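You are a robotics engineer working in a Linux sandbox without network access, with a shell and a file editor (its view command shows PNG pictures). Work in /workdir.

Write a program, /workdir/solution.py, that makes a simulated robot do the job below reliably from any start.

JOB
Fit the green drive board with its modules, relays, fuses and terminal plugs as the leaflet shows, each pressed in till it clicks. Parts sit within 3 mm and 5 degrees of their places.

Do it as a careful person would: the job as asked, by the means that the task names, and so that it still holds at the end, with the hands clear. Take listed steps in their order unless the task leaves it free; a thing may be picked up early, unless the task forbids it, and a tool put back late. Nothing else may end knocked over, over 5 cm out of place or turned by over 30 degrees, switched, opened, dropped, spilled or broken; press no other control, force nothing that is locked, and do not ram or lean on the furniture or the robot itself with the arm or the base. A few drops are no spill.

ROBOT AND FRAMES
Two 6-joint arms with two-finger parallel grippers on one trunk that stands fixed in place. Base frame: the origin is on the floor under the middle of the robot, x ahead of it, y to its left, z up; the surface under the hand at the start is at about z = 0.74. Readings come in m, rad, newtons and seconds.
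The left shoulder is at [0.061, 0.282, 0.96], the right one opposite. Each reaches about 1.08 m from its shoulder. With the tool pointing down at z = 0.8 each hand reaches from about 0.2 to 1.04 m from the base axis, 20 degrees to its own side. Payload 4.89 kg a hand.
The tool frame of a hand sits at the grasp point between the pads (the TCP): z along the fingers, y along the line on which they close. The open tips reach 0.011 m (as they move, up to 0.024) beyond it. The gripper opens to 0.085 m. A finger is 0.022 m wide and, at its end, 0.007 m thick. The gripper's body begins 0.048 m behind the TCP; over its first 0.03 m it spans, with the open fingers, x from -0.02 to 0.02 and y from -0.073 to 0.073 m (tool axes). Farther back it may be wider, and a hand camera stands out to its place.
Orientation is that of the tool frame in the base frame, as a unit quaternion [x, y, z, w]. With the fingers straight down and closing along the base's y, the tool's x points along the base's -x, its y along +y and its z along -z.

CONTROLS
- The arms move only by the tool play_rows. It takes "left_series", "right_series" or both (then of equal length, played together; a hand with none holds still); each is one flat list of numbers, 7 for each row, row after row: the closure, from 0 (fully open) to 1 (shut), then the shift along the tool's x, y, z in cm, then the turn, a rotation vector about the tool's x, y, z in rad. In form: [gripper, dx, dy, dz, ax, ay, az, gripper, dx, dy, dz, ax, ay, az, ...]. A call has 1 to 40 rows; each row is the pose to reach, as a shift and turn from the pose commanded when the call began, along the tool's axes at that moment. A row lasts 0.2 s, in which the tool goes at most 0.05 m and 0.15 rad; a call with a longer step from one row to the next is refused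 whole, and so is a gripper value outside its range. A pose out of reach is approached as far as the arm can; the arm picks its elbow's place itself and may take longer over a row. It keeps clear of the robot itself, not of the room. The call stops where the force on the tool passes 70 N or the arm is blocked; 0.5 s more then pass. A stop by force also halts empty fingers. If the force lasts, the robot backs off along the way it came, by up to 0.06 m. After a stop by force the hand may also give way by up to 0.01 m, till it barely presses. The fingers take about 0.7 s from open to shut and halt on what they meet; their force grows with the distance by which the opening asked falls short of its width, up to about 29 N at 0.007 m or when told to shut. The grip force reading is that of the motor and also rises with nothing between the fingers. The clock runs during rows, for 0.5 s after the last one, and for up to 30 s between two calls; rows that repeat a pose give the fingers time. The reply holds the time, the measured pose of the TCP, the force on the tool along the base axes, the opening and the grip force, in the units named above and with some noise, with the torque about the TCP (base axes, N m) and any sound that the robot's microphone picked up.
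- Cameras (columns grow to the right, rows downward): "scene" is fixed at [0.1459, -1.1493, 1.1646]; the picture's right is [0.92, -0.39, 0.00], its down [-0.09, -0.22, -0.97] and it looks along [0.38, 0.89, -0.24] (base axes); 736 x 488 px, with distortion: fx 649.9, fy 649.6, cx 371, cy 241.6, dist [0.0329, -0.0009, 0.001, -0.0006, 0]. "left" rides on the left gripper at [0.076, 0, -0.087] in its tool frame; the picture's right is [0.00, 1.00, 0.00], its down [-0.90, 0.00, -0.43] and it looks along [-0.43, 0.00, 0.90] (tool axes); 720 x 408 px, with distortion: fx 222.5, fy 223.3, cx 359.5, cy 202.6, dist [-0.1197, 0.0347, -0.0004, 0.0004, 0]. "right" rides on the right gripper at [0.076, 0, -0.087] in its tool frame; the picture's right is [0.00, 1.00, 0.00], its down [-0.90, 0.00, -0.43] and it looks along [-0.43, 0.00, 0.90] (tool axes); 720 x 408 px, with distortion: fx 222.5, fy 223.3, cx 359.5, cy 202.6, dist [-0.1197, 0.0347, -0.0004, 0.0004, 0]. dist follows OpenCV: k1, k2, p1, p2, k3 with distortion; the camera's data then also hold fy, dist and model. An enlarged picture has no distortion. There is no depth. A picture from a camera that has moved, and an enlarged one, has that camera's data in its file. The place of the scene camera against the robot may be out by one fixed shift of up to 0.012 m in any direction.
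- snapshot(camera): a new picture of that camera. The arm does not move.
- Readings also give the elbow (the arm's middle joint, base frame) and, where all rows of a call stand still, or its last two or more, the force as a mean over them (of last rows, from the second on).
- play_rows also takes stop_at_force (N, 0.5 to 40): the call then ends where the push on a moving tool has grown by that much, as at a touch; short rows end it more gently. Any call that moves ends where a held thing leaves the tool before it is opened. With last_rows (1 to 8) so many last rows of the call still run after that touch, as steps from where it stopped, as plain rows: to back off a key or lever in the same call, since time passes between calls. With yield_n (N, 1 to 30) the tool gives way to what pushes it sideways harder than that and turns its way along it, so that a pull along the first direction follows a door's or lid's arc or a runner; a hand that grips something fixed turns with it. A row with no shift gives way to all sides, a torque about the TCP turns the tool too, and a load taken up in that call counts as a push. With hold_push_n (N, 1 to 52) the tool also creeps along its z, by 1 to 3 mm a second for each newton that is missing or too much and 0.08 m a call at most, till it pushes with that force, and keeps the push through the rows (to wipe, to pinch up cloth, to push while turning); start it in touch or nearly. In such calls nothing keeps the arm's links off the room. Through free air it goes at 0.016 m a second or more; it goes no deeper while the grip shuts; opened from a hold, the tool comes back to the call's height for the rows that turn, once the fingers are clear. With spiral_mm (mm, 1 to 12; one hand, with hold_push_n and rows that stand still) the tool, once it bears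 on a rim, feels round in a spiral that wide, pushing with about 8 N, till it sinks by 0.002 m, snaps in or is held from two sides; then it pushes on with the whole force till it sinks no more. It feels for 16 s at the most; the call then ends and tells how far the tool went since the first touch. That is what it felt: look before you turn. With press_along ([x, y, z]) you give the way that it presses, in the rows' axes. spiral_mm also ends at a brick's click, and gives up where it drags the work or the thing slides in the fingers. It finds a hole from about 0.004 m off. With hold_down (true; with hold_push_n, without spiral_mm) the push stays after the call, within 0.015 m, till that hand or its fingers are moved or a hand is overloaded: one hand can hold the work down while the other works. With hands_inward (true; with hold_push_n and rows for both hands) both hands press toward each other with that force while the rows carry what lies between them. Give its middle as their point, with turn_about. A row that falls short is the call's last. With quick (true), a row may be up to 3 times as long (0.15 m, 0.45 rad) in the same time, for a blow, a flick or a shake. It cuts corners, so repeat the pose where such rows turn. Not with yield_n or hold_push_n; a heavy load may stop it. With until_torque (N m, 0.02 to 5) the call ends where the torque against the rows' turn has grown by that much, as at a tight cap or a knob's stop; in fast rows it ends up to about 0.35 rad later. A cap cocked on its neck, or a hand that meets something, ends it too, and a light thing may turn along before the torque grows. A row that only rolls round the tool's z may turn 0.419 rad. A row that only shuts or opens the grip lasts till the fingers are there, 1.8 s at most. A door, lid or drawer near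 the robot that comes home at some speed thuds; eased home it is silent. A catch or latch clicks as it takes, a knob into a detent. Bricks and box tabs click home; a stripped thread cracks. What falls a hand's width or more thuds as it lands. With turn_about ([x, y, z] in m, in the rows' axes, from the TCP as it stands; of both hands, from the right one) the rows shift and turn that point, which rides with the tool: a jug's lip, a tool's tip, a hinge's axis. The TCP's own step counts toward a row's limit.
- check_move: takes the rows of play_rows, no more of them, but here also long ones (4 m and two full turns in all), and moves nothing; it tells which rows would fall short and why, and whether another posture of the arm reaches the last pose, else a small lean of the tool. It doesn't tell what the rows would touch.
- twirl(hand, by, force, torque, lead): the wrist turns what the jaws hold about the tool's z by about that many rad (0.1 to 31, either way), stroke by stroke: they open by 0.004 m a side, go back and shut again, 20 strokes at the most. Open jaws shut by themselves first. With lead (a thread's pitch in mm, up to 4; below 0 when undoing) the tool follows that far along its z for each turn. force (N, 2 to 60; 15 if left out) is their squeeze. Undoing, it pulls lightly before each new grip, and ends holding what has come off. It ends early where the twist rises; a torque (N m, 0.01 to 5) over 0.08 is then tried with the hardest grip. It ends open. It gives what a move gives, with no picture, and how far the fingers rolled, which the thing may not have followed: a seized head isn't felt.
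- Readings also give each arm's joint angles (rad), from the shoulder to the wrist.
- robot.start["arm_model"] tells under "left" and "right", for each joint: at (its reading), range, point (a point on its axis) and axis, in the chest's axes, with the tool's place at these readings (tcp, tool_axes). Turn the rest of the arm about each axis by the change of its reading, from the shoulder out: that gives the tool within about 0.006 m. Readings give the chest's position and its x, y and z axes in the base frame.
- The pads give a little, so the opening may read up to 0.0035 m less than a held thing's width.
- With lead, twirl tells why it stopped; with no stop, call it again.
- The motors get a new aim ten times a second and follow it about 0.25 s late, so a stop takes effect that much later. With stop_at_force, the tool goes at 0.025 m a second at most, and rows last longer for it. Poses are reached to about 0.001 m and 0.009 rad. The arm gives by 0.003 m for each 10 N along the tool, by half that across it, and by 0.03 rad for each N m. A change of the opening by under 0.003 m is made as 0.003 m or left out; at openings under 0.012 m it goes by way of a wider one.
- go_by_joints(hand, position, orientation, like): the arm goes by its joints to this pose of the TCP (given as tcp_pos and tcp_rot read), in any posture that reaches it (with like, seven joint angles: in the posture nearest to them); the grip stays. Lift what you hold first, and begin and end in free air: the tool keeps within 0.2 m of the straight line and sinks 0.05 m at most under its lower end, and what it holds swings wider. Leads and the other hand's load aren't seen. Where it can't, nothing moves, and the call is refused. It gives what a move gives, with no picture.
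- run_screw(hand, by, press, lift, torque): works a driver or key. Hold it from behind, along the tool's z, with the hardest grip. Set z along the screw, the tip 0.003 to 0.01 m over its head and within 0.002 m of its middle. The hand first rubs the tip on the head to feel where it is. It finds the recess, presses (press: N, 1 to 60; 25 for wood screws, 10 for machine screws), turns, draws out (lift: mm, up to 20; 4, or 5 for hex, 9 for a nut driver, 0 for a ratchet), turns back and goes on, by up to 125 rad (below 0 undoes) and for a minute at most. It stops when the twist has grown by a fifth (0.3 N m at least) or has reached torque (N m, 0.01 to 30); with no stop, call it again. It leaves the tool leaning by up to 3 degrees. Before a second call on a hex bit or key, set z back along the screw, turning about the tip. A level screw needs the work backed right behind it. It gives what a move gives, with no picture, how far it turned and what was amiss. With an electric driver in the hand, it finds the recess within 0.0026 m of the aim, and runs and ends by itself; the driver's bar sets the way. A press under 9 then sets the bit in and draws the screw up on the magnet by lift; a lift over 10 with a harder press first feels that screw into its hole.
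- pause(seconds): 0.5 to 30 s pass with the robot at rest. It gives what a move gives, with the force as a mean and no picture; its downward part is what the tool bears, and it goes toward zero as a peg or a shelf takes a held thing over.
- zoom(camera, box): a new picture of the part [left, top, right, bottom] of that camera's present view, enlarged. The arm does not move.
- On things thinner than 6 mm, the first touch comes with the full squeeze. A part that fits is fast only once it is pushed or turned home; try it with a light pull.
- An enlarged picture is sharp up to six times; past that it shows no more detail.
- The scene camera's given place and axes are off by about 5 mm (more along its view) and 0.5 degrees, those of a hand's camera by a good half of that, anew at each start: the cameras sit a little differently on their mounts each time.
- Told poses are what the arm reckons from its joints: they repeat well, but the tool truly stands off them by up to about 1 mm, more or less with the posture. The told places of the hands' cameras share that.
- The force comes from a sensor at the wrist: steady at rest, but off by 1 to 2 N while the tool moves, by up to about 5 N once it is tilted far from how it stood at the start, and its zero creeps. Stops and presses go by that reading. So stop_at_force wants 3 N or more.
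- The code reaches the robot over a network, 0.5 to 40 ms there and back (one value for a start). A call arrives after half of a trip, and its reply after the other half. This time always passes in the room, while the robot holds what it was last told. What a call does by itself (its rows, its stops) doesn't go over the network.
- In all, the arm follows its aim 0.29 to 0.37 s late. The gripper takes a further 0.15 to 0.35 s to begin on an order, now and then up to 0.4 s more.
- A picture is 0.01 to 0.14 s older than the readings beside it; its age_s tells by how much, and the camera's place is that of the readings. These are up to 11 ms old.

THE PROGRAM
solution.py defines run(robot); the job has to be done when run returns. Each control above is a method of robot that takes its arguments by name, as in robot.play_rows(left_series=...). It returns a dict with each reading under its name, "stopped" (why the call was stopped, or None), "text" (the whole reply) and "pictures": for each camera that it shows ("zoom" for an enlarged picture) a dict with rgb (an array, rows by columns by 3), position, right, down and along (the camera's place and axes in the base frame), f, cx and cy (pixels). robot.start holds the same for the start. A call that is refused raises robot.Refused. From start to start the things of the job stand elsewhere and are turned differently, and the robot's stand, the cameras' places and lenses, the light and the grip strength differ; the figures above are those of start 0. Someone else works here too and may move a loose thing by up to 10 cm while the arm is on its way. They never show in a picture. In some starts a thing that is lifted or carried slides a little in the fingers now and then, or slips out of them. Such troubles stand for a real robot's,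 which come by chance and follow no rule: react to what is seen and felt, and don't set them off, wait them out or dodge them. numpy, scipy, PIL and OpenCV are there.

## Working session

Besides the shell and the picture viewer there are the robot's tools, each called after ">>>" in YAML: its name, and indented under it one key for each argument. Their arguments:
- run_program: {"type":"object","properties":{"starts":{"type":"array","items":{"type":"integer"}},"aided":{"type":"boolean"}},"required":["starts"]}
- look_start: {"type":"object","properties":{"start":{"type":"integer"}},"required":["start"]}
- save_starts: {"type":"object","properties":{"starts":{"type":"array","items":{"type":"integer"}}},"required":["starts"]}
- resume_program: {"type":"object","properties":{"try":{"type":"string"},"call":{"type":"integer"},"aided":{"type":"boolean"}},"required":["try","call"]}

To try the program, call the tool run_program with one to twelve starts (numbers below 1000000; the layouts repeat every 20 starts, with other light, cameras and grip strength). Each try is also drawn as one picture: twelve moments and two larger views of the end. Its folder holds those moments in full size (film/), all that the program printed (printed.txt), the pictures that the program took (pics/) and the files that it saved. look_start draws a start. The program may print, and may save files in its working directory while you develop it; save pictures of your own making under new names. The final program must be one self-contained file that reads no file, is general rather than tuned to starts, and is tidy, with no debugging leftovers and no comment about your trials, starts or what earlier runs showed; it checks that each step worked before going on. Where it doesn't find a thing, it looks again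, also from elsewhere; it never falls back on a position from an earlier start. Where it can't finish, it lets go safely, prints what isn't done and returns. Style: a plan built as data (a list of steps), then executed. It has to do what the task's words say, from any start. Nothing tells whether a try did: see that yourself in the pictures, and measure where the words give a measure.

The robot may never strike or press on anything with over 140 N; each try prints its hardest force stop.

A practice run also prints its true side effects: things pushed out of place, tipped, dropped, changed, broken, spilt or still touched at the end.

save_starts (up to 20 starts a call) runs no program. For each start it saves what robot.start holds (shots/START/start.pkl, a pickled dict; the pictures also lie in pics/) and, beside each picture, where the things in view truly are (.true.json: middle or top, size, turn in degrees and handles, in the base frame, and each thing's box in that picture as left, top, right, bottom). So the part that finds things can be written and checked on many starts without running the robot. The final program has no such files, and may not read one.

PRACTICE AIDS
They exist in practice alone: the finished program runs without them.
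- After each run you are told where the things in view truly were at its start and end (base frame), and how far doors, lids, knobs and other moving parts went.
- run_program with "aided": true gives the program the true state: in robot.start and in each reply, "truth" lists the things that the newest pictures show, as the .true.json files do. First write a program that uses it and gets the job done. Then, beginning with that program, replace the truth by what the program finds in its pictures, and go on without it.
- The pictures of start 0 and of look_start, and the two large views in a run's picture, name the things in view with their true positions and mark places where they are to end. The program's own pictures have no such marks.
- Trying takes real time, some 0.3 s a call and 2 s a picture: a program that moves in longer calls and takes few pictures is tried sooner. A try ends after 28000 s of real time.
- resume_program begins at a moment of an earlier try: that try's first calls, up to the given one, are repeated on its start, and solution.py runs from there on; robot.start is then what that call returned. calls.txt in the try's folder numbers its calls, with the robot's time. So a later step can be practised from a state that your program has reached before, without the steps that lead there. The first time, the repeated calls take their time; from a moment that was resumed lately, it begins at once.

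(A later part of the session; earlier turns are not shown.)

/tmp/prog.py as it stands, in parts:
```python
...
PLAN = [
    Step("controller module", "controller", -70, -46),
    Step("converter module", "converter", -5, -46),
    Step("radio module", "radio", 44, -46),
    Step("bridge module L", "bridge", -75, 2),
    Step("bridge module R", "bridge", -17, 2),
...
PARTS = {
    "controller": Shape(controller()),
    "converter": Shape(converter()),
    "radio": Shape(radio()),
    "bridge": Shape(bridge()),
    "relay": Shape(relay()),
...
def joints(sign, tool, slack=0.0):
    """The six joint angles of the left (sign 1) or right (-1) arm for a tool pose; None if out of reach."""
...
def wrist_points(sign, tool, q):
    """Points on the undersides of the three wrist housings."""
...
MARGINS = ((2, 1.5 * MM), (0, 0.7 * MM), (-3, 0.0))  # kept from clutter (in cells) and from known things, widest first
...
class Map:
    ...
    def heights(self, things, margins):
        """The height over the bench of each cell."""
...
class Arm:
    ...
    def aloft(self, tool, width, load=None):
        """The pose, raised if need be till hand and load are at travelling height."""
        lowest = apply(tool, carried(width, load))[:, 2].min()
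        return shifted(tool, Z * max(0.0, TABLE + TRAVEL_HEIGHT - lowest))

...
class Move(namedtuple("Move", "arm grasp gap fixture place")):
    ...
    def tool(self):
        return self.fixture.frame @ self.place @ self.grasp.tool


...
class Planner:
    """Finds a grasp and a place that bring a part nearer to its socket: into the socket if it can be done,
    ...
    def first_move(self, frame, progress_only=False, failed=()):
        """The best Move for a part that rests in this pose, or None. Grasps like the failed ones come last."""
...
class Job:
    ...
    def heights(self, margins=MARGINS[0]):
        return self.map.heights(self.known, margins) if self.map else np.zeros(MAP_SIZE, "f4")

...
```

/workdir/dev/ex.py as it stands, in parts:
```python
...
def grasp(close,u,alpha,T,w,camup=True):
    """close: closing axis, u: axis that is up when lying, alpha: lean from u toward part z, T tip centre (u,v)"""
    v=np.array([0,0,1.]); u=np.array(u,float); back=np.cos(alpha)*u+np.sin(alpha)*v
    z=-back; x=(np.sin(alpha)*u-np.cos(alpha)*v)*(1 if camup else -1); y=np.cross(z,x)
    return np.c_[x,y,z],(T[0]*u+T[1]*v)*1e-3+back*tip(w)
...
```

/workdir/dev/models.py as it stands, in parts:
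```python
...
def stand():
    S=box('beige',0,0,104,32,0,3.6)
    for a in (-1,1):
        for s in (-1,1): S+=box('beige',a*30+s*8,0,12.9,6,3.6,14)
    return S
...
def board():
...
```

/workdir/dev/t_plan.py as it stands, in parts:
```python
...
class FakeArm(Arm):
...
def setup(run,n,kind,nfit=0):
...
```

```bash
cd /workdir/dev; cat > t_p16.py <<'EOF'
from t_plan import *
run='/workdir/runs/019_start16'; m,board,stand,T=setup(run,99,'pink fuse',7); sh=PARTS['pink fuse']
H=m.heights([board.thing,stand.thing],MARGINS[0]); arms=[FakeArm('left'),FakeArm('right')]
mv=Planner(PLAN[7],arms,board,stand,H).first_move(T); tool=mv.arm.aloft(T@mv.grasp.tool,0.04); q=joints(mv.arm.sign,tool)
print(mv.arm.side,tool.round(3),q); w=wrist_points(1,tool,q); n=len(w)//3; print([w[i*n:(i+1)*n].mean(0).round(3) for i in range(3)])
p=arms[1].park; q=joints(-1,p); w=wrist_points(-1,p,q); print(q,[w[i*n:(i+1)*n].mean(0).round(3) for i in range(3)])
EOF
python3 t_p16.py; grep -h "out of reach" ../runs/01[679]*/log.txt | sed 's/.*as far as the arm can//' | sed 's/[0-9.]\+/N/g' | sort | uniq -c; grep -c "out of reach" ../runs/01[679]*/log.txt | grep -v ":0"
```

```text
left [[-0.868 -0.497 -0.017  0.392]
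 [-0.497  0.868 -0.01  -0.26 ]
 [ 0.02  -0.    -1.     0.831]
 [ 0.     0.     0.     1.   ]] [0.9321 0.7844 1.2858 2.0679 1.5514 1.4518]
[array([ 0.396, -0.257,  1.048]), array([ 0.337, -0.177,  1.048]), array([ 0.444, -0.097,  1.048])]
[-0.8413 -0.308   1.9887  1.6807  1.5708 -0.8413] [array([ 0.4  , -0.6  ,  1.297]), array([ 0.333, -0.525,  1.297]), array([ 0.234, -0.614,  1.297])]
     16 : row N (row N: the arm would meet the other arm; short by N m and N rad)
../runs/017_start9/log.txt:2
../runs/019_start16/log.txt:14
```

```bash
cd /workdir; ls; wc -l src/*; cat src/p1_geometry.py src/p2_models.py
```

```text
dev
pics
runs
shots
solution.py
src
start0
  252 src/p1_geometry.py
  105 src/p2_models.py
  100 src/p3_robot_model.py
  416 src/p4_vision.py
  103 src/p5_map.py
   64 src/p6_grasps.py
  161 src/p7_arm.py
  143 src/p8_planning.py
  483 src/p9_job.py
 1827 total
"""Fits the drive board with its modules, relays, fuses and terminal plugs, in the leaflet's order.

Things are found by fitting solid models to the pictures of the hand cameras, which are first
calibrated on the board. A part that lies is stood up (a fuse in its stand), then taken from above
and pressed into its socket. Lengths are in metres, those of the solid models in millimetres.
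"""
from collections import namedtuple
from contextlib import suppress
from functools import cached_property, lru_cache, partial
from itertools import islice, product
from math import acos, asin, atan2, cos, hypot, pi, radians, sin, sqrt

import cv2
import numpy as np
from numpy.lib.stride_tricks import sliding_window_view
from scipy.optimize import least_squares
from scipy.spatial import ConvexHull
from scipy.spatial.transform import Rotation

Step = namedtuple("Step", "name kind x y")  # x, y: the socket's place on the board, in mm

PLAN = [
    Step("controller module", "controller", -70, -46),
    Step("converter module", "converter", -5, -46),
    Step("radio module", "radio", 44, -46),
    Step("bridge module L", "bridge", -75, 2),
    Step("bridge module R", "bridge", -17, 2),
    Step("relay K1", "relay", 37, 2),
    Step("relay K2", "relay", 83, 2),
    Step("pink fuse (4 A)", "pink fuse", 85, -46),
    Step("yellow fuse (20 A)", "yellow fuse", 34, 50),
    Step("orange plug (12 V IN)", "orange plug", 83, 50),
    Step("green plug (MOTOR L)", "green plug", -75, 50),
    Step("green plug (MOTOR R)", "green plug", -17, 50),
]

MM = 1e-3
TABLE = 0.74  # height of the bench
DECK, SEAT = 17.6, 18.5  # heights over the bench, in mm, of the board's face and of the ends of fitted pins
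X, Y, Z = np.eye(3)


class Trouble(Exception):
    """Something did not go as planned; the step is taken up again from a fresh look."""


class Unseen(Trouble):
    """A thing is not to be seen where it was looked for."""


class Stuck(Exception):
    """The step cannot be done."""


# ---------------------------------------------------------------- poses (4 x 4 matrices)

def norm(v):
    return np.linalg.norm(v, axis=-1)


def unit(v):
    return np.asarray(v, float) / norm(v)[..., None]


def turn(vector):
    return cv2.Rodrigues(np.asarray(vector, float))[0]


def rotation_vector(rotation):
    return Rotation.from_matrix(rotation).as_rotvec()


def pose(rotation=np.eye(3), position=0.0):
    result = np.eye(4)
    result[:3, :3], result[:3, 3] = rotation, position
    return result


def inverse(frame):
    return pose(frame[:3, :3].T, -frame[:3, :3].T @ frame[:3, 3])


def apply(frame, points):
    return points @ frame[:3, :3].T + frame[:3, 3]


def shifted(frame, by):
    return pose(frame[:3, :3], frame[:3, 3] + by)


def blend(a, b, share):
    """The pose that lies this share of the way from a to b."""
    twist = rotation_vector(b[:3, :3] @ a[:3, :3].T)
    return pose(turn(share * twist) @ a[:3, :3], a[:3, 3] + share * (b[:3, 3] - a[:3, 3]))


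def angle_between(a, b):
    return acos(np.clip((np.sum(a[:3, :3] * b[:3, :3]) - 1) / 2, -1, 1))


def aligning(a, b):
    """The shortest rotation that takes direction a to direction b."""
    axis = np.cross(a, b)
    if norm(axis) < 1e-6:
        return np.eye(3) if a @ b > 0 else turn(pi * unit(np.cross(a, np.eye(3)[abs(a).argmin()])))
    return turn(unit(axis) * atan2(norm(axis), a @ b))


def directions(count):
    """Unit vectors spread evenly over the sphere."""
    k = np.arange(count)
    z, azimuth = 1 - (2 * k + 1) / count, k * pi * (3 - sqrt(5))
    return np.c_[np.sqrt(1 - z * z) * np.cos(azimuth), np.sqrt(1 - z * z) * np.sin(azimuth), z]


def grid(*axes):
    return np.stack(np.meshgrid(*axes, indexing="ij"), -1).reshape(-1, len(axes))


def steps(reach, pitch):
    return np.arange(-round(reach / pitch), round(reach / pitch) + 1) * pitch


# ---------------------------------------------------------------- solids and shapes

Solid = namedtuple("Solid", "colour lower upper radius")  # convex, between two rings of corners
SIGHT_LINES = directions(256)


def rectangle(x, y, z, length, width):
    return (np.array([[-1, -1, 0], [1, -1, 0], [1, 1, 0], [-1, 1, 0]]) * (length / 2, width / 2, 0) + (x, y, z)) * MM


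def box(colour, x, y, length, width, bottom, top, radius=0.0):
    rings = (rectangle(x, y, z, length - 2 * radius, width - 2 * radius) for z in (bottom + radius, top - radius))
    return [Solid(colour, *rings, radius * MM)]


def rod(colour, x, y, diameter, bottom, top):
    a = np.arange(12) * pi / 6
    circle = np.c_[np.cos(a), np.sin(a), 0 * a] * diameter / 2
    return [Solid(colour, (circle + (x, y, bottom)) * MM, (circle + (x, y, top)) * MM, 0.0)]


def pin(colour, x, y, length, width, top, lead=1.2):
    """A box that stands on a chamfered end."""
    less = min(1.6, 0.6 * min(length, width))
    end = Solid(colour, rectangle(x, y, 0, length - less, width - less), rectangle(x, y, lead, length, width), 0.0)
    return box(colour, x, y, length, width, lead, top) + [end]


class Shape:
    """A rigid thing made of convex solids. grain is the pitch at which it is sampled."""

    def __init__(self, solids, grain=1.25 * MM, symmetric=False, upright=False):
        self.solids, self.grain, self.symmetric, self.upright = solids, grain, symmetric, upright
        self.colours = sorted({solid.colour for solid in solids})
        self.faces, edges, self.looks = [], [], {}
        for k, (_, lower, upper, radius) in enumerate(solids):
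            after = np.roll(np.arange(len(lower)), -1)
            sides = unit(np.cross(lower[after] - lower, upper - lower))
            up = unit(np.cross(upper[1] - upper[0], upper[2] - upper[1]))
            normals = np.vstack([sides, -up, up])
            self.faces.append(np.c_[normals, np.sum(normals * np.vstack([lower, lower[0], upper[0]]), 1) + radius])
            for i, j in enumerate(after):
                edges += [(lower[i], lower[j], sides[i], -up, radius, k), (upper[i], upper[j], sides[i], up, radius, k),
                          (lower[i], upper[i], sides[i - 1], sides[i], radius, k)]
        self.planes = np.vstack(self.faces)
        self.first_plane = np.cumsum([0] + [len(faces) for faces in self.faces[:-1]])
        start, end, *about = (np.array(column) for column in zip(*edges))
        counts = np.round(norm(end - start) / grain).astype(int)
        edge = np.repeat(np.arange(len(counts)), counts)
        share = np.concatenate([(np.arange(count) + 0.75) / (count + 0.5) for count in counts])
        self.edge_points = start[edge] + (end - start)[edge] * share[:, None]
        self.edge_ways = unit(end - start)[edge]
        self.normal_a, self.normal_b, self.edge_radius, self.edge_owner = (column[edge] for column in about)
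        self.corners = np.vstack([np.vstack([s.lower, s.upper]) + s.radius * way
                                  for s in solids for way in (X, Y, Z, -X, -Y, -Z)])
        self.middle = (self.corners.min(0) + self.corners.max(0)) / 2
        self.radius = norm(self.corners - self.middle).max()

    def solids_at(self, frame):
        return [s._replace(lower=apply(frame, s.lower), upper=apply(frame, s.upper)) for s in self.solids]

    def centred(self, rotation, middle):
        """The pose that puts the shape's middle there."""
        return pose(rotation, middle - rotation @ self.middle)

    def cast(self, eye, rays, margin=0.0):
        """How many ray lengths from the eye each ray meets each solid; inf where it misses."""
        slope = rays.astype("f4") @ self.planes[:, :3].T.astype("f4")
        slope[slope == 0] = 1e-9
        t = (self.planes[:, 3] + margin - self.planes[:, :3] @ eye).astype("f4") / slope
        near = np.maximum.reduceat(np.where(slope < 0, t, -np.inf), self.first_plane, axis=1)
        far = np.minimum.reduceat(np.where(slope > 0, t, np.inf), self.first_plane, axis=1)
        return np.where((near < far) & (near > 0), near, np.inf)

    def outline(self, eye):
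        """Points of the edges that show from the eye, their directions, and how crisp they are."""
        back = eye - self.edge_points
        front_a, front_b = np.sum(back * self.normal_a, 1) > 0, np.sum(back * self.normal_b, 1) > 0
        rim = front_a != front_b
        i = np.flatnonzero(rim | (front_a & front_b & (np.sum(self.normal_a * self.normal_b, 1) < 0.5)))
        between, across = unit(self.normal_a[i] + self.normal_b[i]), unit(np.cross(self.edge_ways[i], back[i]))
        out = np.where(rim[i, None], across * np.sign(np.sum(across * between, 1))[:, None], between)
        points = self.edge_points[i] + self.edge_radius[i, None] * out
        hits = self.cast(eye, points + 0.15 * MM * out - eye)
        hits[np.arange(len(i)), self.edge_owner[i]] = np.inf
        shown = hits.min(1) > 0.9995
        crisp = np.where(rim[i] | (self.edge_radius[i] == 0), 1.0, 0.25)
        return points[shown], self.edge_ways[i][shown], crisp[shown]

    def surface(self, eye, pitch):
        """Points of the surface on an even grid as seen from the eye, and their colours' numbers."""
        flat = grid(steps(self.radius, pitch), steps(self.radius, pitch), [0])
        rays = self.middle + flat[norm(flat) < self.radius] @ aligning(Z, unit(eye - self.middle)).T - eye
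        hits = self.cast(eye, rays)
        met = np.isfinite(hits.min(1))
        colour = np.array([self.colours.index(solid.colour) for solid in self.solids])
        return eye + rays[met] * hits.min(1)[met, None], colour[hits.argmin(1)[met]]

    def look(self, eye):
        """Surface and outline for the nearest of a fixed set of sight lines."""
        k = (SIGHT_LINES @ (eye - self.middle)).argmax()
        if k not in self.looks:
            eye = self.middle + SIGHT_LINES[k] * 0.25
            points, ways, crisp = self.outline(eye)
            self.looks[k] = self.surface(eye, 1.6 * self.grain) + (points[crisp == 1], ways[crisp == 1])
        return self.looks[k]

    @cached_property
    def centre_of_mass(self):
        cells = self.middle + grid(*[steps(self.radius, self.grain)] * 3)
        inside = [(cells @ faces[:, :3].T <= faces[:, 3]).all(1) for faces in self.faces]
        return cells[np.any(inside, axis=0)].mean(0)

    @cached_property
    def rests(self):
        """The poses in which it can lie on the plane z = 0, with its middle over the origin."""
        if self.upright:
            return [np.eye(4)]
        found = []
        for face in ConvexHull(self.corners).equations:
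            rotation = aligning(face[:3], -Z)
            if all(rest[2, :3] @ rotation[2] < 0.998 for rest in found):
                points = (self.corners - self.centre_of_mass) @ rotation.T / MM
                feet = points[points[:, 2] < points[:, 2].min() + 0.02, :2].astype("f4")
                if cv2.pointPolygonTest(cv2.convexHull(feet), (0, 0), True) > 1.0:
                    found.append(self.centred(rotation, Z * -((self.corners - self.middle) @ rotation[2]).min()))
        return found


# ---------------------------------------------------------------- the things of the job
# A part's frame has its origin between the ends of its pins; fitted, it has the board's axes.
# The first solid of each thing has the colour by which it is spotted.

def both(make):
    return make(-1) + make(1)


def controller():
    return (box("blue", 0, 0, 52, 26, 7, 8.6) + box("metal", -20, 0, 12, 11, 8.6, 19, 0.4)
            + box("black", 0, 0, 11, 11, 8.6, 10) + box("black", 13, 4, 5, 4, 8.6, 10)
            + box("white", 21.5, 0, 5, 6, 8.6, 11.6, 0.4) + both(lambda s: box("black", 6.5, 11 * s, 35, 2.6, 8.6, 17))
            + pin("black", 0, 9, 40, 4.4, 7) + pin("black", 0, -9, 24, 4.4, 7))


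def converter():
    return (box("white", 0, 0, 42, 22, 7, 8.6) + rod("black", -15, 0, 9, 8.6, 21)
            + box("dark", 0, -2, 12, 12, 8.6, 16.5, 1.2) + box("blue", 14.5, 0, 7, 12, 8.6, 19, 0.3)
            + box("black", 0, 8, 8, 3, 8.6, 10.1) + pin("black", -16, 0, 4.4, 16, 7) + pin("black", 16, 0, 4.4, 10, 7))


def radio():
    return (box("purple", 0, 0, 24, 28, 7, 8.6) + box("metal", 0, -4.5, 18, 15, 8.6, 12, 0.4)
            + rod("brass", 0, 9, 6.5, 8.6, 15.5) + rod("black", 0, 9, 8, 15.5, 35.6)
            + pin("black", 0, 9.5, 16, 4.4, 7) + pin("black", 0, -9.5, 10, 4.4, 7))


def bridge():
    fins = [fin for x in steps(12.35, 12.35 / 3) for fin in box("black", x, 2, 1.3, 22, 11.6, 27)]
    return (box("red", 0, 0, 40, 34, 7, 8.6) + box("black", 0, 2, 26, 22, 8.6, 11.6) + fins
            + box("black", 0, -13, 9, 4, 8.6, 10.1) + both(lambda s: rod("blue", 14 * s, -13, 6, 8.6, 15.3))
            + pin("black", 0, 12, 30, 4.4, 7) + pin("black", 0, -12, 16, 4.4, 7))


def relay():
    return (box("grey", 0, 0, 26, 26, 9, 34, 1.3) + box("white", 0, -9.5, 22, 4, 33.9, 34.15)
            + pin("brass", 0, -8, 6.4, 1.2, 9) + both(lambda s: pin("brass", 8.5 * s, 4, 1.2, 6.4, 9)))


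def fuse(colour):
    return (box(colour, 0, 0, 28, 8.1, 9, 27.7, 0.9) + box(colour, 0, 0, 29.2, 8.8, 27.2, 30.6, 0.6)
            + both(lambda s: pin("metal", 8 * s, 0, 8, 1.2, 9)))


def plug(colour, poles):
    length = 7.6 * poles + 2
    solids = box(colour, 0, 0, length, 15, 8, 25, 0.8) + pin(colour, 0, 0, length - 2.4, 10, 8)
    for x in 7.6 * (np.arange(poles) - (poles - 1) / 2):
        solids += rod("dark", x, 0, 4.5, 24.9, 25.05) + both(lambda s: box("metal", x, 5 * s, 4.1, 2.4, 24.9, 25.6))
    return solids


def fuse_stand():
    return box("beige", 0, 0, 104, 32, 0, 3.6) + [
        solid for x in (-38, -22, 22, 38) for solid in box("beige", x, 0, 12.9, 6, 3.6, 14)]


def bare_board():
    marks = {  # for each kind: the printed field (colour, length, width) and the sockets (colour, x, y, size)
        "controller": (("blue", 57, 31), [("black", 0, 9, 44, 8.3, 7), ("black", 0, -9, 28, 8.3, 7)]),
        "converter": (("white", 47, 27), [("black", -16, 0, 8.3, 20, 7), ("black", 16, 0, 8.3, 14, 7)]),
        "radio": (("purple", 29, 33), [("black", 0, 9.5, 20, 8.3, 7), ("black", 0, -9.5, 14, 8.3, 7)]),
        "bridge": (("red", 45, 39), [("black", 0, 12, 34, 8.3, 7), ("black", 0, -12, 20, 8.3, 7)]),
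        "relay": (("grey", 31, 31), [("black", 0, -8, 10.4, 5.2, 9), ("black", -8.5, 4, 5.2, 10.4, 9),
                                     ("black", 8.5, 4, 5.2, 10.4, 9)]),
        "pink fuse": (("pink", 35, 15), [("black", -8, 0, 12, 5.2, 9), ("black", 8, 0, 12, 5.2, 9)]),
        "yellow fuse": (("yellow", 35, 15), [("black", -8, 0, 12, 5.2, 9), ("black", 8, 0, 12, 5.2, 9)]),
        "orange plug": (("orange", 33, 21), [("orange", 0, 0, 26.5, 14.2, 9)]),
        "green plug": (("green", 25, 21), [("green", 0, 0, 19, 14.2, 9)]),
    }
    solids = box("pcb", 0, 0, 211.8, 139.8, DECK - 1.6, DECK) + box("grey", 0, 0, 227.6, 155.6, 0, 6)
    for step in PLAN:
        (paint, *size), sockets = marks[step.kind]
        solids += box(paint, step.x, step.y, *size, DECK - 0.2, DECK + 0.02)
        for colour, x, y, length, width, height in sockets:
            solids += box(colour, step.x + x, step.y + y, length, width, DECK, DECK + height)
    return solids


PARTS = {
    "controller": Shape(controller()),
    "converter": Shape(converter()),
    "radio": Shape(radio()),
    "bridge": Shape(bridge()),
    "relay": Shape(relay()),
    "pink fuse": Shape(fuse("pink"), symmetric=True),
    "yellow fuse": Shape(fuse("yellow"), symmetric=True),
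    "orange plug": Shape(plug("orange", 3), symmetric=True),
    "green plug": Shape(plug("green", 2), symmetric=True),
}
STAND = Shape(fuse_stand(), 2 * MM, symmetric=True, upright=True)
STAND_SLOTS = [pose(position=(x * MM, 0, 4.5 * MM)) for x in (-30, 30)]


def seat(step):
    """The pose of the fitted part in the board's frame."""
    return pose(position=np.array([step.x, step.y, SEAT]) * MM)


def board_with(fitted):
    """The shape of the board with the parts of these steps in it."""
    parts = [solid for step in fitted for solid in PARTS[step.kind].solids_at(seat(step))]
    return Shape(bare_board() + parts, 3 * MM, upright=True)
```

```bash
cd /workdir; cat src/p3_robot_model.py src/p6_grasps.py src/p7_arm.py src/p8_planning.py
```

```text
# ---------------------------------------------------------------- the gripper and the arm

OPENING = 0.0852
DOWN = np.diag([-1.0, 1.0, -1.0])
CAMERA_PLACE = np.array([76.35, 0, -86.7]) * MM  # in the tool's frame
SHOULDER = np.array([0.06, 0.42, 0.96])  # where the first two axes of the left arm meet
UPPER_ARM, FOREARM, SIDE_STEP, WRIST, TOOL = 0.425, 0.392, 0.1335, 0.100, 0.242
JOINT_RANGES = np.array([[-2.9, 2.9], [-1.6, 1.9], [0.25, 2.75], [-1.1, 4.7], [0.2, 2.9], [-2.98, 2.98]])
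SLACK = 0.05  # plans keep within these ranges; the joints go this much farther


def tip_length(width):
    """How far the finger tips reach beyond the TCP at this opening."""
    return np.sqrt(0.0575 ** 2 - (width / 2 - 0.00565) ** 2) - 0.033


@lru_cache(maxsize=None)
def fingers(width_mm):
    """The fingers, their links and, last, the palm, in the tool's frame."""
    half, tip = width_mm / 2, tip_length(width_mm * MM) / MM
    return Shape(both(lambda s: box("pad", 0, s * (half + 3.75), 22, 7.5, tip - 37.5, tip)
                      + box("finger", 0, s * (half + 6.5), 15, 13, tip - 45, tip - 6)
                      + [Solid("links", rectangle(0, s * 42, -90, 40, 72),
                               rectangle(0, s * (half + 18.5), tip - 36, 40, 35), 0.0)])
                 + box("palm", 0, 0, 48, 96, -80, -52), 5 * MM)


def skin(solids, pitch):
    """Points all over the solids' sides and ends."""
    points = []
    for _, lower, upper, _ in solids:
        rings = [(lower, upper)] + [(ring, ring.mean(0) + 0 * ring) for ring in (lower, upper)]
        for a, b in rings:
            for i in range(len(a)):
                across, along = (np.linspace(0, 1, int(norm(v) / pitch) + 2)[:, None]
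                                 for v in (a[i] - a[i - 1], b[i] - a[i]))
                near, far = (ring[i - 1] + across[:-1] * (ring[i] - ring[i - 1]) for ring in (a, b))
                points.append((near + along[:, None] * (far - near)).reshape(-1, 3))
    return np.vstack(points)


HAND_POINTS = skin(box("body", 0, 0, 48, 96, -100, -46) + rod("flange", 0, 0, 88, -200, -98)
                   + box("plug", -44, 0, 30, 40, -128, -84) + box("camera", 82, 0, 42, 40, -123, -83), 16 * MM)
HAND_CORNERS = HAND_POINTS[ConvexHull(HAND_POINTS).vertices]


@lru_cache(maxsize=None)
def gripper_points(width_mm):
    solids = fingers(width_mm).solids[:-1]
    return np.vstack([skin([s], 8 * MM if s.colour == "links" else 3 * MM) for s in solids] + [HAND_POINTS])


def joints(sign, tool, slack=0.0):
    """The six joint angles of the left (sign 1) or right (-1) arm for a tool pose; None if out of reach."""
    mirror = np.array([1, sign, 1])
    axes = tool[:3, :3] * mirror * mirror[:, None]
    wrist = tool[:3, 3] * mirror - SHOULDER - TOOL * axes[:, 2]
    if hypot(wrist[0], wrist[1]) <= SIDE_STEP:
        return None
    azimuth = atan2(wrist[1], wrist[0]) + asin(SIDE_STEP / hypot(wrist[0], wrist[1]))
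    into_plane = turn(-azimuth * Z)
    wrist, axes = into_plane @ wrist, into_plane @ axes
    pitch, roll = atan2(-axes[0, 2], -axes[2, 2]), asin(np.clip(axes[1, 2], -1, 1))
    out, up = wrist[0] - WRIST * cos(pitch), wrist[2] + WRIST * sin(pitch)
    bend = (out ** 2 + up ** 2 - UPPER_ARM ** 2 - FOREARM ** 2) / (2 * UPPER_ARM * FOREARM)
    if abs(bend) > 1:
        return None
    elbow = acos(bend)
    lift = atan2(out, up) - atan2(FOREARM * sin(elbow), UPPER_ARM + FOREARM * bend)
    spin = (turn(pitch * Y) @ turn(roll * X)).T @ axes @ DOWN
    angles = np.array([-azimuth, lift, elbow, lift + elbow - pitch, pi / 2 + roll, atan2(spin[1, 0], spin[0, 0])])
    return angles if ((angles > JOINT_RANGES[:, 0] - slack) & (angles < JOINT_RANGES[:, 1] + slack)).all() else None


def tool_axes(sign, q):
    mirror = np.array([1, sign, 1])
    axes = turn(-q[0] * Z) @ turn((q[1] + q[2] - q[3]) * Y) @ turn((q[4] - pi / 2) * X) @ turn(q[5] * Z) @ DOWN
    return axes * mirror * mirror[:, None]


def wrist_points(sign, tool, q):
    """Points on the undersides of the three wrist housings."""
    plane, pitch = turn(-q[0] * Z) * np.array([[1], [sign], [1]]), q[1] + q[2] - q[3]
    third = tool[:3, 3] - TOOL * tool[:3, 2]
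    second = third - WRIST * plane @ (cos(pitch), 0, -sin(pitch))
    ball = 0.07 * SIGHT_LINES[SIGHT_LINES[:, 2] < 0.3]
    return np.vstack([third + ball, second + ball, second + SIDE_STEP * plane[:, 1] + ball])


def path(sign, start, goal):
    """Tool poses in row-sized steps: the TCP goes straight, the wrist turns within its ranges."""
    a, b = joints(sign, start, SLACK), joints(sign, goal, SLACK)
    if a is None or b is None:
        return None
    way = goal[:3, 3] - start[:3, 3]
    axes = [tool_axes(sign, a + (b - a) * k / 8) for k in range(9)]
    count = int(max(norm(way) / 0.035, 8 * max(map(angle_between, axes, axes[1:])) / 0.12)) + 1
    return [pose(tool_axes(sign, a + (b - a) * k / count), start[:3, 3] + way * k / count) for k in range(1, count + 1)]


# ---------------------------------------------------------------- grasps

Grasp = namedtuple("Grasp", "tool width")  # tool: the tool's pose in the part's frame
PAD_HALF_WIDTH, PIN_LENGTH = 11 * MM, 7 * MM


def grip_faces(shape, closing):
    """The part as the pads see it: points across it, its two surfaces there, and where both are flat."""
    flat = grid(steps(shape.radius, MM), steps(shape.radius, MM))
    points = shape.middle + flat @ np.array([np.cross(closing, Z), Z])
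    is_round = np.array([len(solid.lower) > 4 for solid in shape.solids])
    surfaces, good = [], points[:, 2] > PIN_LENGTH
    for side in (10.0, -10.0):
        eye = shape.middle + side * closing
        hits = shape.cast(eye, points - eye)
        surfaces.append(eye @ closing - side * hits.min(1))
        good &= ~is_round[hits.argmin(1)]
    met = np.isfinite(surfaces).all(0)
    return points[met], surfaces[0][met], surfaces[1][met], good[met]


@lru_cache(maxsize=2)
def grasps(shape):
    """All pinches across the part's x or y: arrays of tool poses, widths, and how firm they are (in mm)."""
    found, centre = [], shape.centre_of_mass
    asides, depths = grid(steps(10.5 * MM, 1.5 * MM), np.arange(-7, 17, 1.25) * MM).T
    for closing in (X, Y):
        points, high, low, good = grip_faces(shape, closing)
        for angle in np.arange(72) * pi / 36:
            z = turn(angle * closing) @ -Z
            x = np.cross(closing, z)
            plane = (points - centre) @ np.c_[x, z]
            inside = np.minimum(PAD_HALF_WIDTH - abs(plane[:, 0] - asides[:, None]), depths[:, None] - plane[:, 1])
            top, bottom = np.where(inside > -MM, high, -1).max(1), np.where(inside > -MM, low, 1).min(1)
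            touch = (inside > 0) & good & (high > top[:, None] - 0.3 * MM) & (low < bottom[:, None] + 0.3 * MM)
            share = touch / np.maximum(touch.sum(1, keepdims=True), 1)
            spread = np.sqrt(np.maximum(share @ np.sum(plane ** 2, 1) - np.sum((share @ plane) ** 2, 1), 0))
            overlap, between = (inside * touch).max(1), (top + bottom) / 2
            contact = share @ points + np.outer(between - shape.middle @ closing, closing)
            swallowed = ((depths[:, None] - plane[:, 1]) * touch).max(1)
            firmness = (np.minimum(overlap, 9 * MM) + 0.5 * np.minimum(spread, 7 * MM) + 0.2 * np.minimum(swallowed, 18 * MM)
                        - 0.25 * norm(contact[:, :2]) - 0.1 * abs(contact[:, 2] - centre[2]) - 0.05 * (abs(asides) + depths)) / MM
            holds = (overlap > 2.5 * MM) & (spread > 2.5 * MM)
            widths = (top - bottom)[holds]
            for flip in (1, -1):
                tools = np.tile(pose(np.c_[flip * x, flip * closing, z]), (len(widths), 1, 1))
                tools[:, :3, 3] = centre + np.c_[asides[holds], between[holds] - centre @ closing,
                                                 depths[holds] - tip_length(widths)] @ np.array([x, closing, z])
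                found.append((tools, widths, firmness[holds]))
    return [np.concatenate(column) for column in zip(*found)]


def ease(shape, frame, tools, widths, most_lean):
    """How handy each grasp is with the part in this pose: upright and well above the bench. -inf if useless."""
    up = np.einsum("j,njk->nk", frame[2, :3], tools[:, :3, :3])
    tcp = apply(frame, tools[:, :3, 3])[:, 2]
    pads = tcp + up[:, 2] * tip_length(widths) - abs(up[:, 0]) * PAD_HALF_WIDTH - abs(up[:, 1]) * (widths / 2 + 10 * MM)
    lowest = np.minimum(pads, tcp + (up.astype("f4") @ HAND_CORNERS.T.astype("f4")).min(1))
    lean = np.arccos(np.clip(-up[:, 2], -1, 1))
    room = np.minimum(lowest - apply(frame, shape.corners)[:, 2].min(), 2.2 * MM)
    merit = 1.5 * room / MM - 4 * lean * (1 + lean) - 12 * abs(up[:, 1])
    return np.where((lowest - TABLE > CLEARANCE) & (lean < most_lean) & (abs(up[:, 1]) < 0.75), merit, -np.inf)


# ---------------------------------------------------------------- moving and looking

TRAVEL_HEIGHT = 0.068  # all that travels stays this far over the bench: above the tallest fitted part
GAPS = (12 * MM, 7 * MM, 4.5 * MM)  # how much wider than a part the fingers open, as there is room
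GUARD_FORCE = 5


def carried(width, load):
    """Points of the hand and its load, in the tool's frame."""
    points = gripper_points(round(width / MM))
    return points if load is None else np.vstack([points, load])


class Arm:
    def __init__(self, robot, side):
        self.robot, self.side, self.sign = robot, side, 1 if side == "left" else -1
        self.closure, self.camera, self.lens = 0.0, Camera(), robot.start["pictures"][side]
        self.bias = np.zeros(3)  # added to the tool's readings, so that they agree with its camera's
        self.read(robot.start)
        self.agree_with(self.lens, 1.0)
        self.aim = self.tool  # the commanded pose, from which rows count; the tool stands up to a millimetre off it
        self.mount = inverse(self.tool) @ camera_frame(self.lens)
        self.park = pose(DOWN, (0.4, 0.6 * self.sign, 1.08))

    def read(self, reply):
        rotation = Rotation.from_quat(reply[self.side + "_tcp_rot"]).as_matrix()
        self.tool = pose(rotation, reply[self.side + "_tcp_pos"] + self.bias)
        self.width = reply[self.side + "_gripper_width"]

    def agree_with(self, picture, share):
        change = share * (picture["position"] - apply(self.tool, CAMERA_PLACE))
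        self.bias, self.tool = self.bias + change, shifted(self.tool, change)

    @property
    def holding(self):
        return self.closure == 1 and self.width > 3 * MM

    def play(self, poses, closure=None, **options):
        keeps_hold = self.holding and closure is None
        self.closure = self.closure if closure is None else closure
        rows = []
        for tool in poses:
            row = inverse(self.aim) @ tool
            rows += [self.closure, *row[:3, 3] * 100, *rotation_vector(row[:3, :3])]
        try:
            reply = self.robot.play_rows(**{self.side + "_series": [float(x) for x in rows]}, **options)
        except self.robot.Refused as refusal:
            raise Trouble(f"a move was refused ({refusal})") from None
        self.read(reply)
        arrived = not reply["stopped"] and norm(self.tool[:3, 3] - poses[-1][:3, 3]) < 2 * MM
        self.aim = blend(poses[-1], self.tool, 0.3 if arrived else 1)
        if keeps_hold and not self.holding:
            raise Trouble("the part slipped out of the fingers")
        return reply

    def open(self, width=OPENING):
        self.play([self.aim], max(0.0, 1 - width / OPENING))

    def shut(self):
        self.play([self.aim], 1.0)

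    def follow(self, poses, **options):
        """Goes through the poses in free air."""
        if poses is None:
            raise Trouble(f"the {self.side} arm has no way there")
        for k in range(0, len(poses), 22):
            stretch = poses[k:k + 22]
            reply = self.play(stretch + stretch[-1:] * 2, **options)
            if reply["stopped"] or norm(self.tool[:3, 3] - stretch[-1][:3, 3]) > 0.012 \
                    or angle_between(self.tool, stretch[-1]) > 0.03:
                raise Trouble(f"the {self.side} arm did not get there ({reply['stopped'] or 'it fell short'})")

    def line(self, goal, pitch):
        count = min(int(max(norm(goal[:3, 3] - self.aim[:3, 3]) / pitch, angle_between(goal, self.aim) / 0.1)) + 1, 39)
        return [blend(self.aim, goal, k / count) for k in range(1, count + 1)]

    def feel(self, goal, pitch, force):
        """Goes straight down to the pose, till it pushes with this force; gives the reply."""
        depths = np.linspace(self.tool[2, 3] - goal[2, 3], 0, int(min(abs(self.tool[2, 3] - goal[2, 3]) / pitch, 36)) + 2)
        reply = self.play([shifted(goal, Z * depth) for depth in (*depths[1:], 0)], stop_at_force=force)
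        if not reply["stopped"] and self.tool[2, 3] > goal[2, 3] + 2 * MM and reply[self.side + "_force"][2] > 3:
            self.play([self.tool @ inverse(goal) @ self.tool])  # takes back the aim, which lies beyond what bears the tool
        return reply

    def line_up(self, goal):
        """Comes to stand straight over the pose."""
        self.follow(self.line(shifted(goal, Z * (self.tool[2, 3] - goal[2, 3])), 0.01))

    def rise(self, by):
        """Goes straight up as far as it can reach, by this much at most."""
        ups = [shifted(self.aim, Z * by * share) for share in (1, 0.7, 0.4)]
        self.follow(self.line(next((up for up in ups if joints(self.sign, up, SLACK) is not None), ups[-1]), 0.012))

    def headroom(self, tool, width, heights, load=None):
        """How far hand, wrist and load (points in the tool's frame) stay over the heights; -inf out of reach."""
        q = joints(self.sign, tool, SLACK)
        if q is None:
            return -np.inf
        points = np.vstack([apply(tool, carried(width, load)), wrist_points(self.sign, tool, q)])
        return (points[:, 2] - TABLE - heights[cells(points)]).min()

    def fits(self, tool, width, heights, clearance=CLEARANCE):
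        return joints(self.sign, tool) is not None and self.headroom(tool, width, heights) > clearance

    def intrusion(self, tool, heights, load):
        """By how much the pose is too low to travel through."""
        return max(0.0, 6 * MM - self.headroom(tool, self.width, heights, load),
                   self.aloft(tool, self.width, load)[2, 3] - tool[2, 3] - 4 * MM)

    def aloft(self, tool, width, load=None):
        """The pose, raised if need be till hand and load are at travelling height."""
        lowest = apply(tool, carried(width, load))[:, 2].min()
        return shifted(tool, Z * max(0.0, TABLE + TRAVEL_HEIGHT - lowest))

    def travel(self, goal, heights, load=None):
        """Goes up as far as needed, across, and down to a pose in free air; feels its way if none is surely free."""
        hub = pose(DOWN, (0.55, 0.22 * self.sign, TABLE))
        back = [shifted(tool, (-0.1, 0, 0)) for tool in (self.tool, goal)]
        ways = []
        for vias, extra in product(([], [hub], back), (0, 0.012, 0.025, 0.05, 0.1, 0.16, 0.24)):
            stops = [self.aloft(tool, self.width, load) for tool in (self.tool, *vias, goal)]
            level = min(stop[2, 3] for stop in stops) + extra
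            stops = [self.tool] + [shifted(stop, Z * max(0.0, level - stop[2, 3])) for stop in stops] + [goal]
            legs = [path(self.sign, a, b) for a, b in zip(stops, stops[1:])]
            if None not in legs:
                poses = [tool for leg in legs for tool in leg + leg[-1:] * (len(leg) > 1)]
                ways.append((sum(self.intrusion(tool, heights, load) for leg in legs[1:-1] for tool in leg), poses))
                if ways[-1][0] == 0:
                    return self.follow(poses)
        _, poses = min((way for way in ways if way[0] < np.inf), key=lambda way: way[0], default=(0, None))
        return self.follow(poses, stop_at_force=GUARD_FORCE + 3)

    def viewpoint(self, target, heights, distance, slant, azimuth, sight=radians(10)):
        """A free pose from which the camera sees the target, sight off the tool's axis; as near as can be to
        the wanted slant from the vertical and azimuth. None if there is none."""
        options = product(steps(pi, pi / 9)[1:], (0, 0.2, 0.4, 0.6), (0, 0.04))
        for turned, more, farther in sorted(options, key=lambda o: abs(o[0]) + 6 * o[1] + 20 * o[2]):
            axes = turn((azimuth + turned) * Z) @ turn((sight - slant - more) * Y) @ DOWN
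            tool = pose(axes, target - axes @ ((distance + farther) * np.array([-sin(sight), 0, cos(sight)]) + self.mount[:3, 3]))
            if self.fits(tool, self.width, heights, 15 * MM) and self.aloft(tool, self.width)[2, 3] == tool[2, 3]:
                return tool
        return None

    @property
    def azimuth(self):
        """The direction in which the camera looks."""
        return atan2(-self.tool[1, 0], -self.tool[0, 0])

    def photo(self, target, size):
        """An enlarged picture around the target that is this high there."""
        lens, local = self.lens, apply(inverse(self.tool @ self.mount @ self.camera.offset), target)
        matrix = np.array([[lens["f"], 0, lens["cx"]], [0, lens.get("fy", lens["f"]), lens["cy"]], [0, 0, 1]])
        middle = cv2.projectPoints(local[None], np.zeros(3), np.zeros(3), matrix, np.array(lens.get("dist", [])))[0].ravel()
        whole = np.array(lens["rgb"].shape[1::-1])
        half = whole * np.clip(lens["f"] * size / local[2] / whole[1], 1 / 6, 0.8) / 2
        middle = np.clip(middle, half, whole - half)
        reply = self.robot.zoom(camera=self.side, box=[int(round(x)) for x in (*(middle - half), *(middle + half))])
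        self.agree_with(reply["pictures"]["zoom"], 0.12)
        return View(reply["pictures"]["zoom"], self.camera, self.tool, self.width)


# ---------------------------------------------------------------- choosing the next move of a part

class Fixture:
    """Something in which parts are set, and where it was last seen."""

    def __init__(self, name, shape, frame=None):
        self.name, self.shape, self.frame = name, shape, frame

    @property
    def thing(self):
        return self.shape, self.frame


Goal = namedtuple("Goal", "fixture places")  # places: poses of the part in the fixture's frame, all tilted alike
BARE_BENCH = Fixture("bench", None, np.eye(4))
MOST_LEAN, MOST_LEAN_PRESSING = radians(61), radians(21)


class Move(namedtuple("Move", "arm grasp gap fixture place")):
    """To take a part with this grasp, the fingers open by gap more, and to bring it to a place of a fixture."""

    @property
    def tool(self):
        return self.fixture.frame @ self.place @ self.grasp.tool


def load_of(shape, grasp):
    """Points of a held part in the tool's frame."""
    return apply(inverse(grasp.tool), shape.corners[::7])


def half_turns(shape):
    """The turns that leave the shape as it is."""
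    return [pose(turn(yaw * Z)) for yaw in ((0, pi) if shape.symmetric else (0,))]


class Planner:
    """Finds a grasp and a place that bring a part nearer to its socket: into the socket if it can be done,
    else upright (a fuse into its stand), else as upright as can be, else just to where there is more room."""

    def __init__(self, step, arms, board, stand, heights):
        self.step, self.shape, self.arms = step, PARTS[step.kind], arms
        self.board, self.stand, self.heights = board, stand, heights

    def goals(self, near, up, progress_only=False):
        """The goals for a part near this point, the best first. up: the vertical in the part's frame."""
        turns = half_turns(self.shape)
        yield Goal(self.board, [seat(self.step) @ half for half in turns])
        if "fuse" in self.step.kind and self.stand.frame is not None and up[2] < 0.95:
            yield Goal(self.stand, [slot @ half for slot in STAND_SLOTS for half in turns])
        spots = self.free_spots(near)
        for rest in sorted(self.shape.rests, key=lambda rest: (-round(rest[2, 2], 1), -rest[2, :3] @ up)):
            if not progress_only or rest[2, 2] > up[2] + 0.2:
                for spot in spots:
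                    yield Goal(BARE_BENCH, [pose(turn(yaw * Z), spot) @ rest for yaw in steps(pi, pi / 9)[1:]])

    @cached_property
    def room(self):
        return distance_from(self.heights > 0)

    def free_spots(self, near):
        """A few roomy places on the bench, on the way from near to the board."""
        points = grid(np.arange(0.38, 0.86, 0.015), np.arange(-0.5, 0.45, 0.015), [TABLE])
        room = self.room[cells(points)]
        cost = norm(points - near) + 0.6 * norm(points - self.board.frame[:3, 3]) + 6 * np.maximum(0.075 - room, 0)
        cost[room < 0.04] = np.inf
        spots = []
        while len(spots) < 3 and np.isfinite(cost.min()):
            spots.append(points[cost.argmin()])
            cost[norm(points - spots[-1]) < 0.1] = np.inf
        return spots

    def gap(self, arm, tool, width, heights):
        """The widest of the gaps with which the open hand fits there, or 0."""
        if not (arm.fits(tool, width + GAPS[-1], heights) and arm.fits(tool, width, self.heights)):
            return 0
        return next(gap for gap in GAPS if arm.fits(tool, width + gap, heights))

    def gap_at(self, move):
        """The gap with which the hand can let go at the end of the move, or 0."""
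        spread = apply(move.fixture.frame @ move.place, self.shape.corners)
        taken = move.fixture is BARE_BENCH and self.heights[cells(spread)].max() > 0
        return 0 if taken else self.gap(move.arm, shifted(move.tool, 2 * MM * Z), move.grasp.width, self.heights)

    def place_for(self, arm, grasp, goal, start, accept):
        """The place of the goal, free and acceptable, to which the arm has the least way from start."""
        here, load, ways = joints(arm.sign, start), load_of(self.shape, grasp), []
        for place in goal.places:
            tool = goal.fixture.frame @ place @ grasp.tool
            there = joints(arm.sign, tool)
            if there is not None and joints(arm.sign, arm.aloft(tool, grasp.width, load)) is not None:
                ways.append((0 if here is None else norm(there - here), place, tool))
        return next((place for _, place, tool in sorted(ways, key=lambda way: way[0])
                     if self.gap(arm, tool, grasp.width, self.heights) and accept(goal, place)), None)

    def ease_at(self, goal, tools, widths):
        lean = MOST_LEAN_PRESSING if goal.fixture is self.board else MOST_LEAN
        return ease(self.shape, goal.fixture.frame @ goal.places[0], tools, widths, lean)

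    def first_move(self, frame, progress_only=False, failed=()):
        """The best Move for a part that rests in this pose, or None. Grasps like the failed ones come last."""
        tools, widths, firmness = grasps(self.shape)
        merit = firmness + ease(self.shape, frame, tools, widths, MOST_LEAN)
        for grasp in failed:
            merit -= 4 * np.maximum(1 - norm((tools - grasp.tool).reshape(-1, 16)) / 0.5, 0)
        usable = np.isfinite(merit)
        tools, widths, merit = tools[usable], widths[usable], merit[usable]
        around = self.heights.copy()
        stamp(around, self.shape, frame, MM)
        known = {}

        @lru_cache(maxsize=None)
        def gap(arm, i):
            tool = frame @ tools[i]
            return joints(arm.sign, arm.aloft(tool, widths[i])) is not None and self.gap(arm, tool, widths[i], around)

        def leads_on(goal, place):
            if progress_only or goal.fixture is not BARE_BENCH:
                return True
            if place.tobytes() not in known:
                known[place.tobytes()] = self.first_move(place, progress_only=True) is not None
            return known[place.tobytes()]

        for goal in self.goals(frame[:3, 3], frame[2, :3], progress_only):
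            total = merit + self.ease_at(goal, tools, widths)
            picks = ((arm, i) for i in np.argsort(-total)[:np.isfinite(total).sum()] for arm in self.arms if gap(arm, i))
            for arm, i in islice(picks, 40 if goal.fixture is BARE_BENCH else None):
                grasp = Grasp(tools[i], widths[i])
                place = self.place_for(arm, grasp, goal, frame @ grasp.tool, leads_on)
                if place is not None:
                    return Move(arm, grasp, gap(arm, i), goal.fixture, place)
        return None

    def move_from_hand(self, arm, grasp):
        """The best Move for a part that is already held, or None."""
        for goal in self.goals(arm.tool[:3, 3], np.zeros(3)):
            if np.isfinite(self.ease_at(goal, grasp.tool[None], np.array([grasp.width]))[0]):
                place = self.place_for(arm, grasp, goal, arm.tool, lambda *_: True)
                if place is not None:
                    return Move(arm, grasp, 0, goal.fixture, place)
        return None
```

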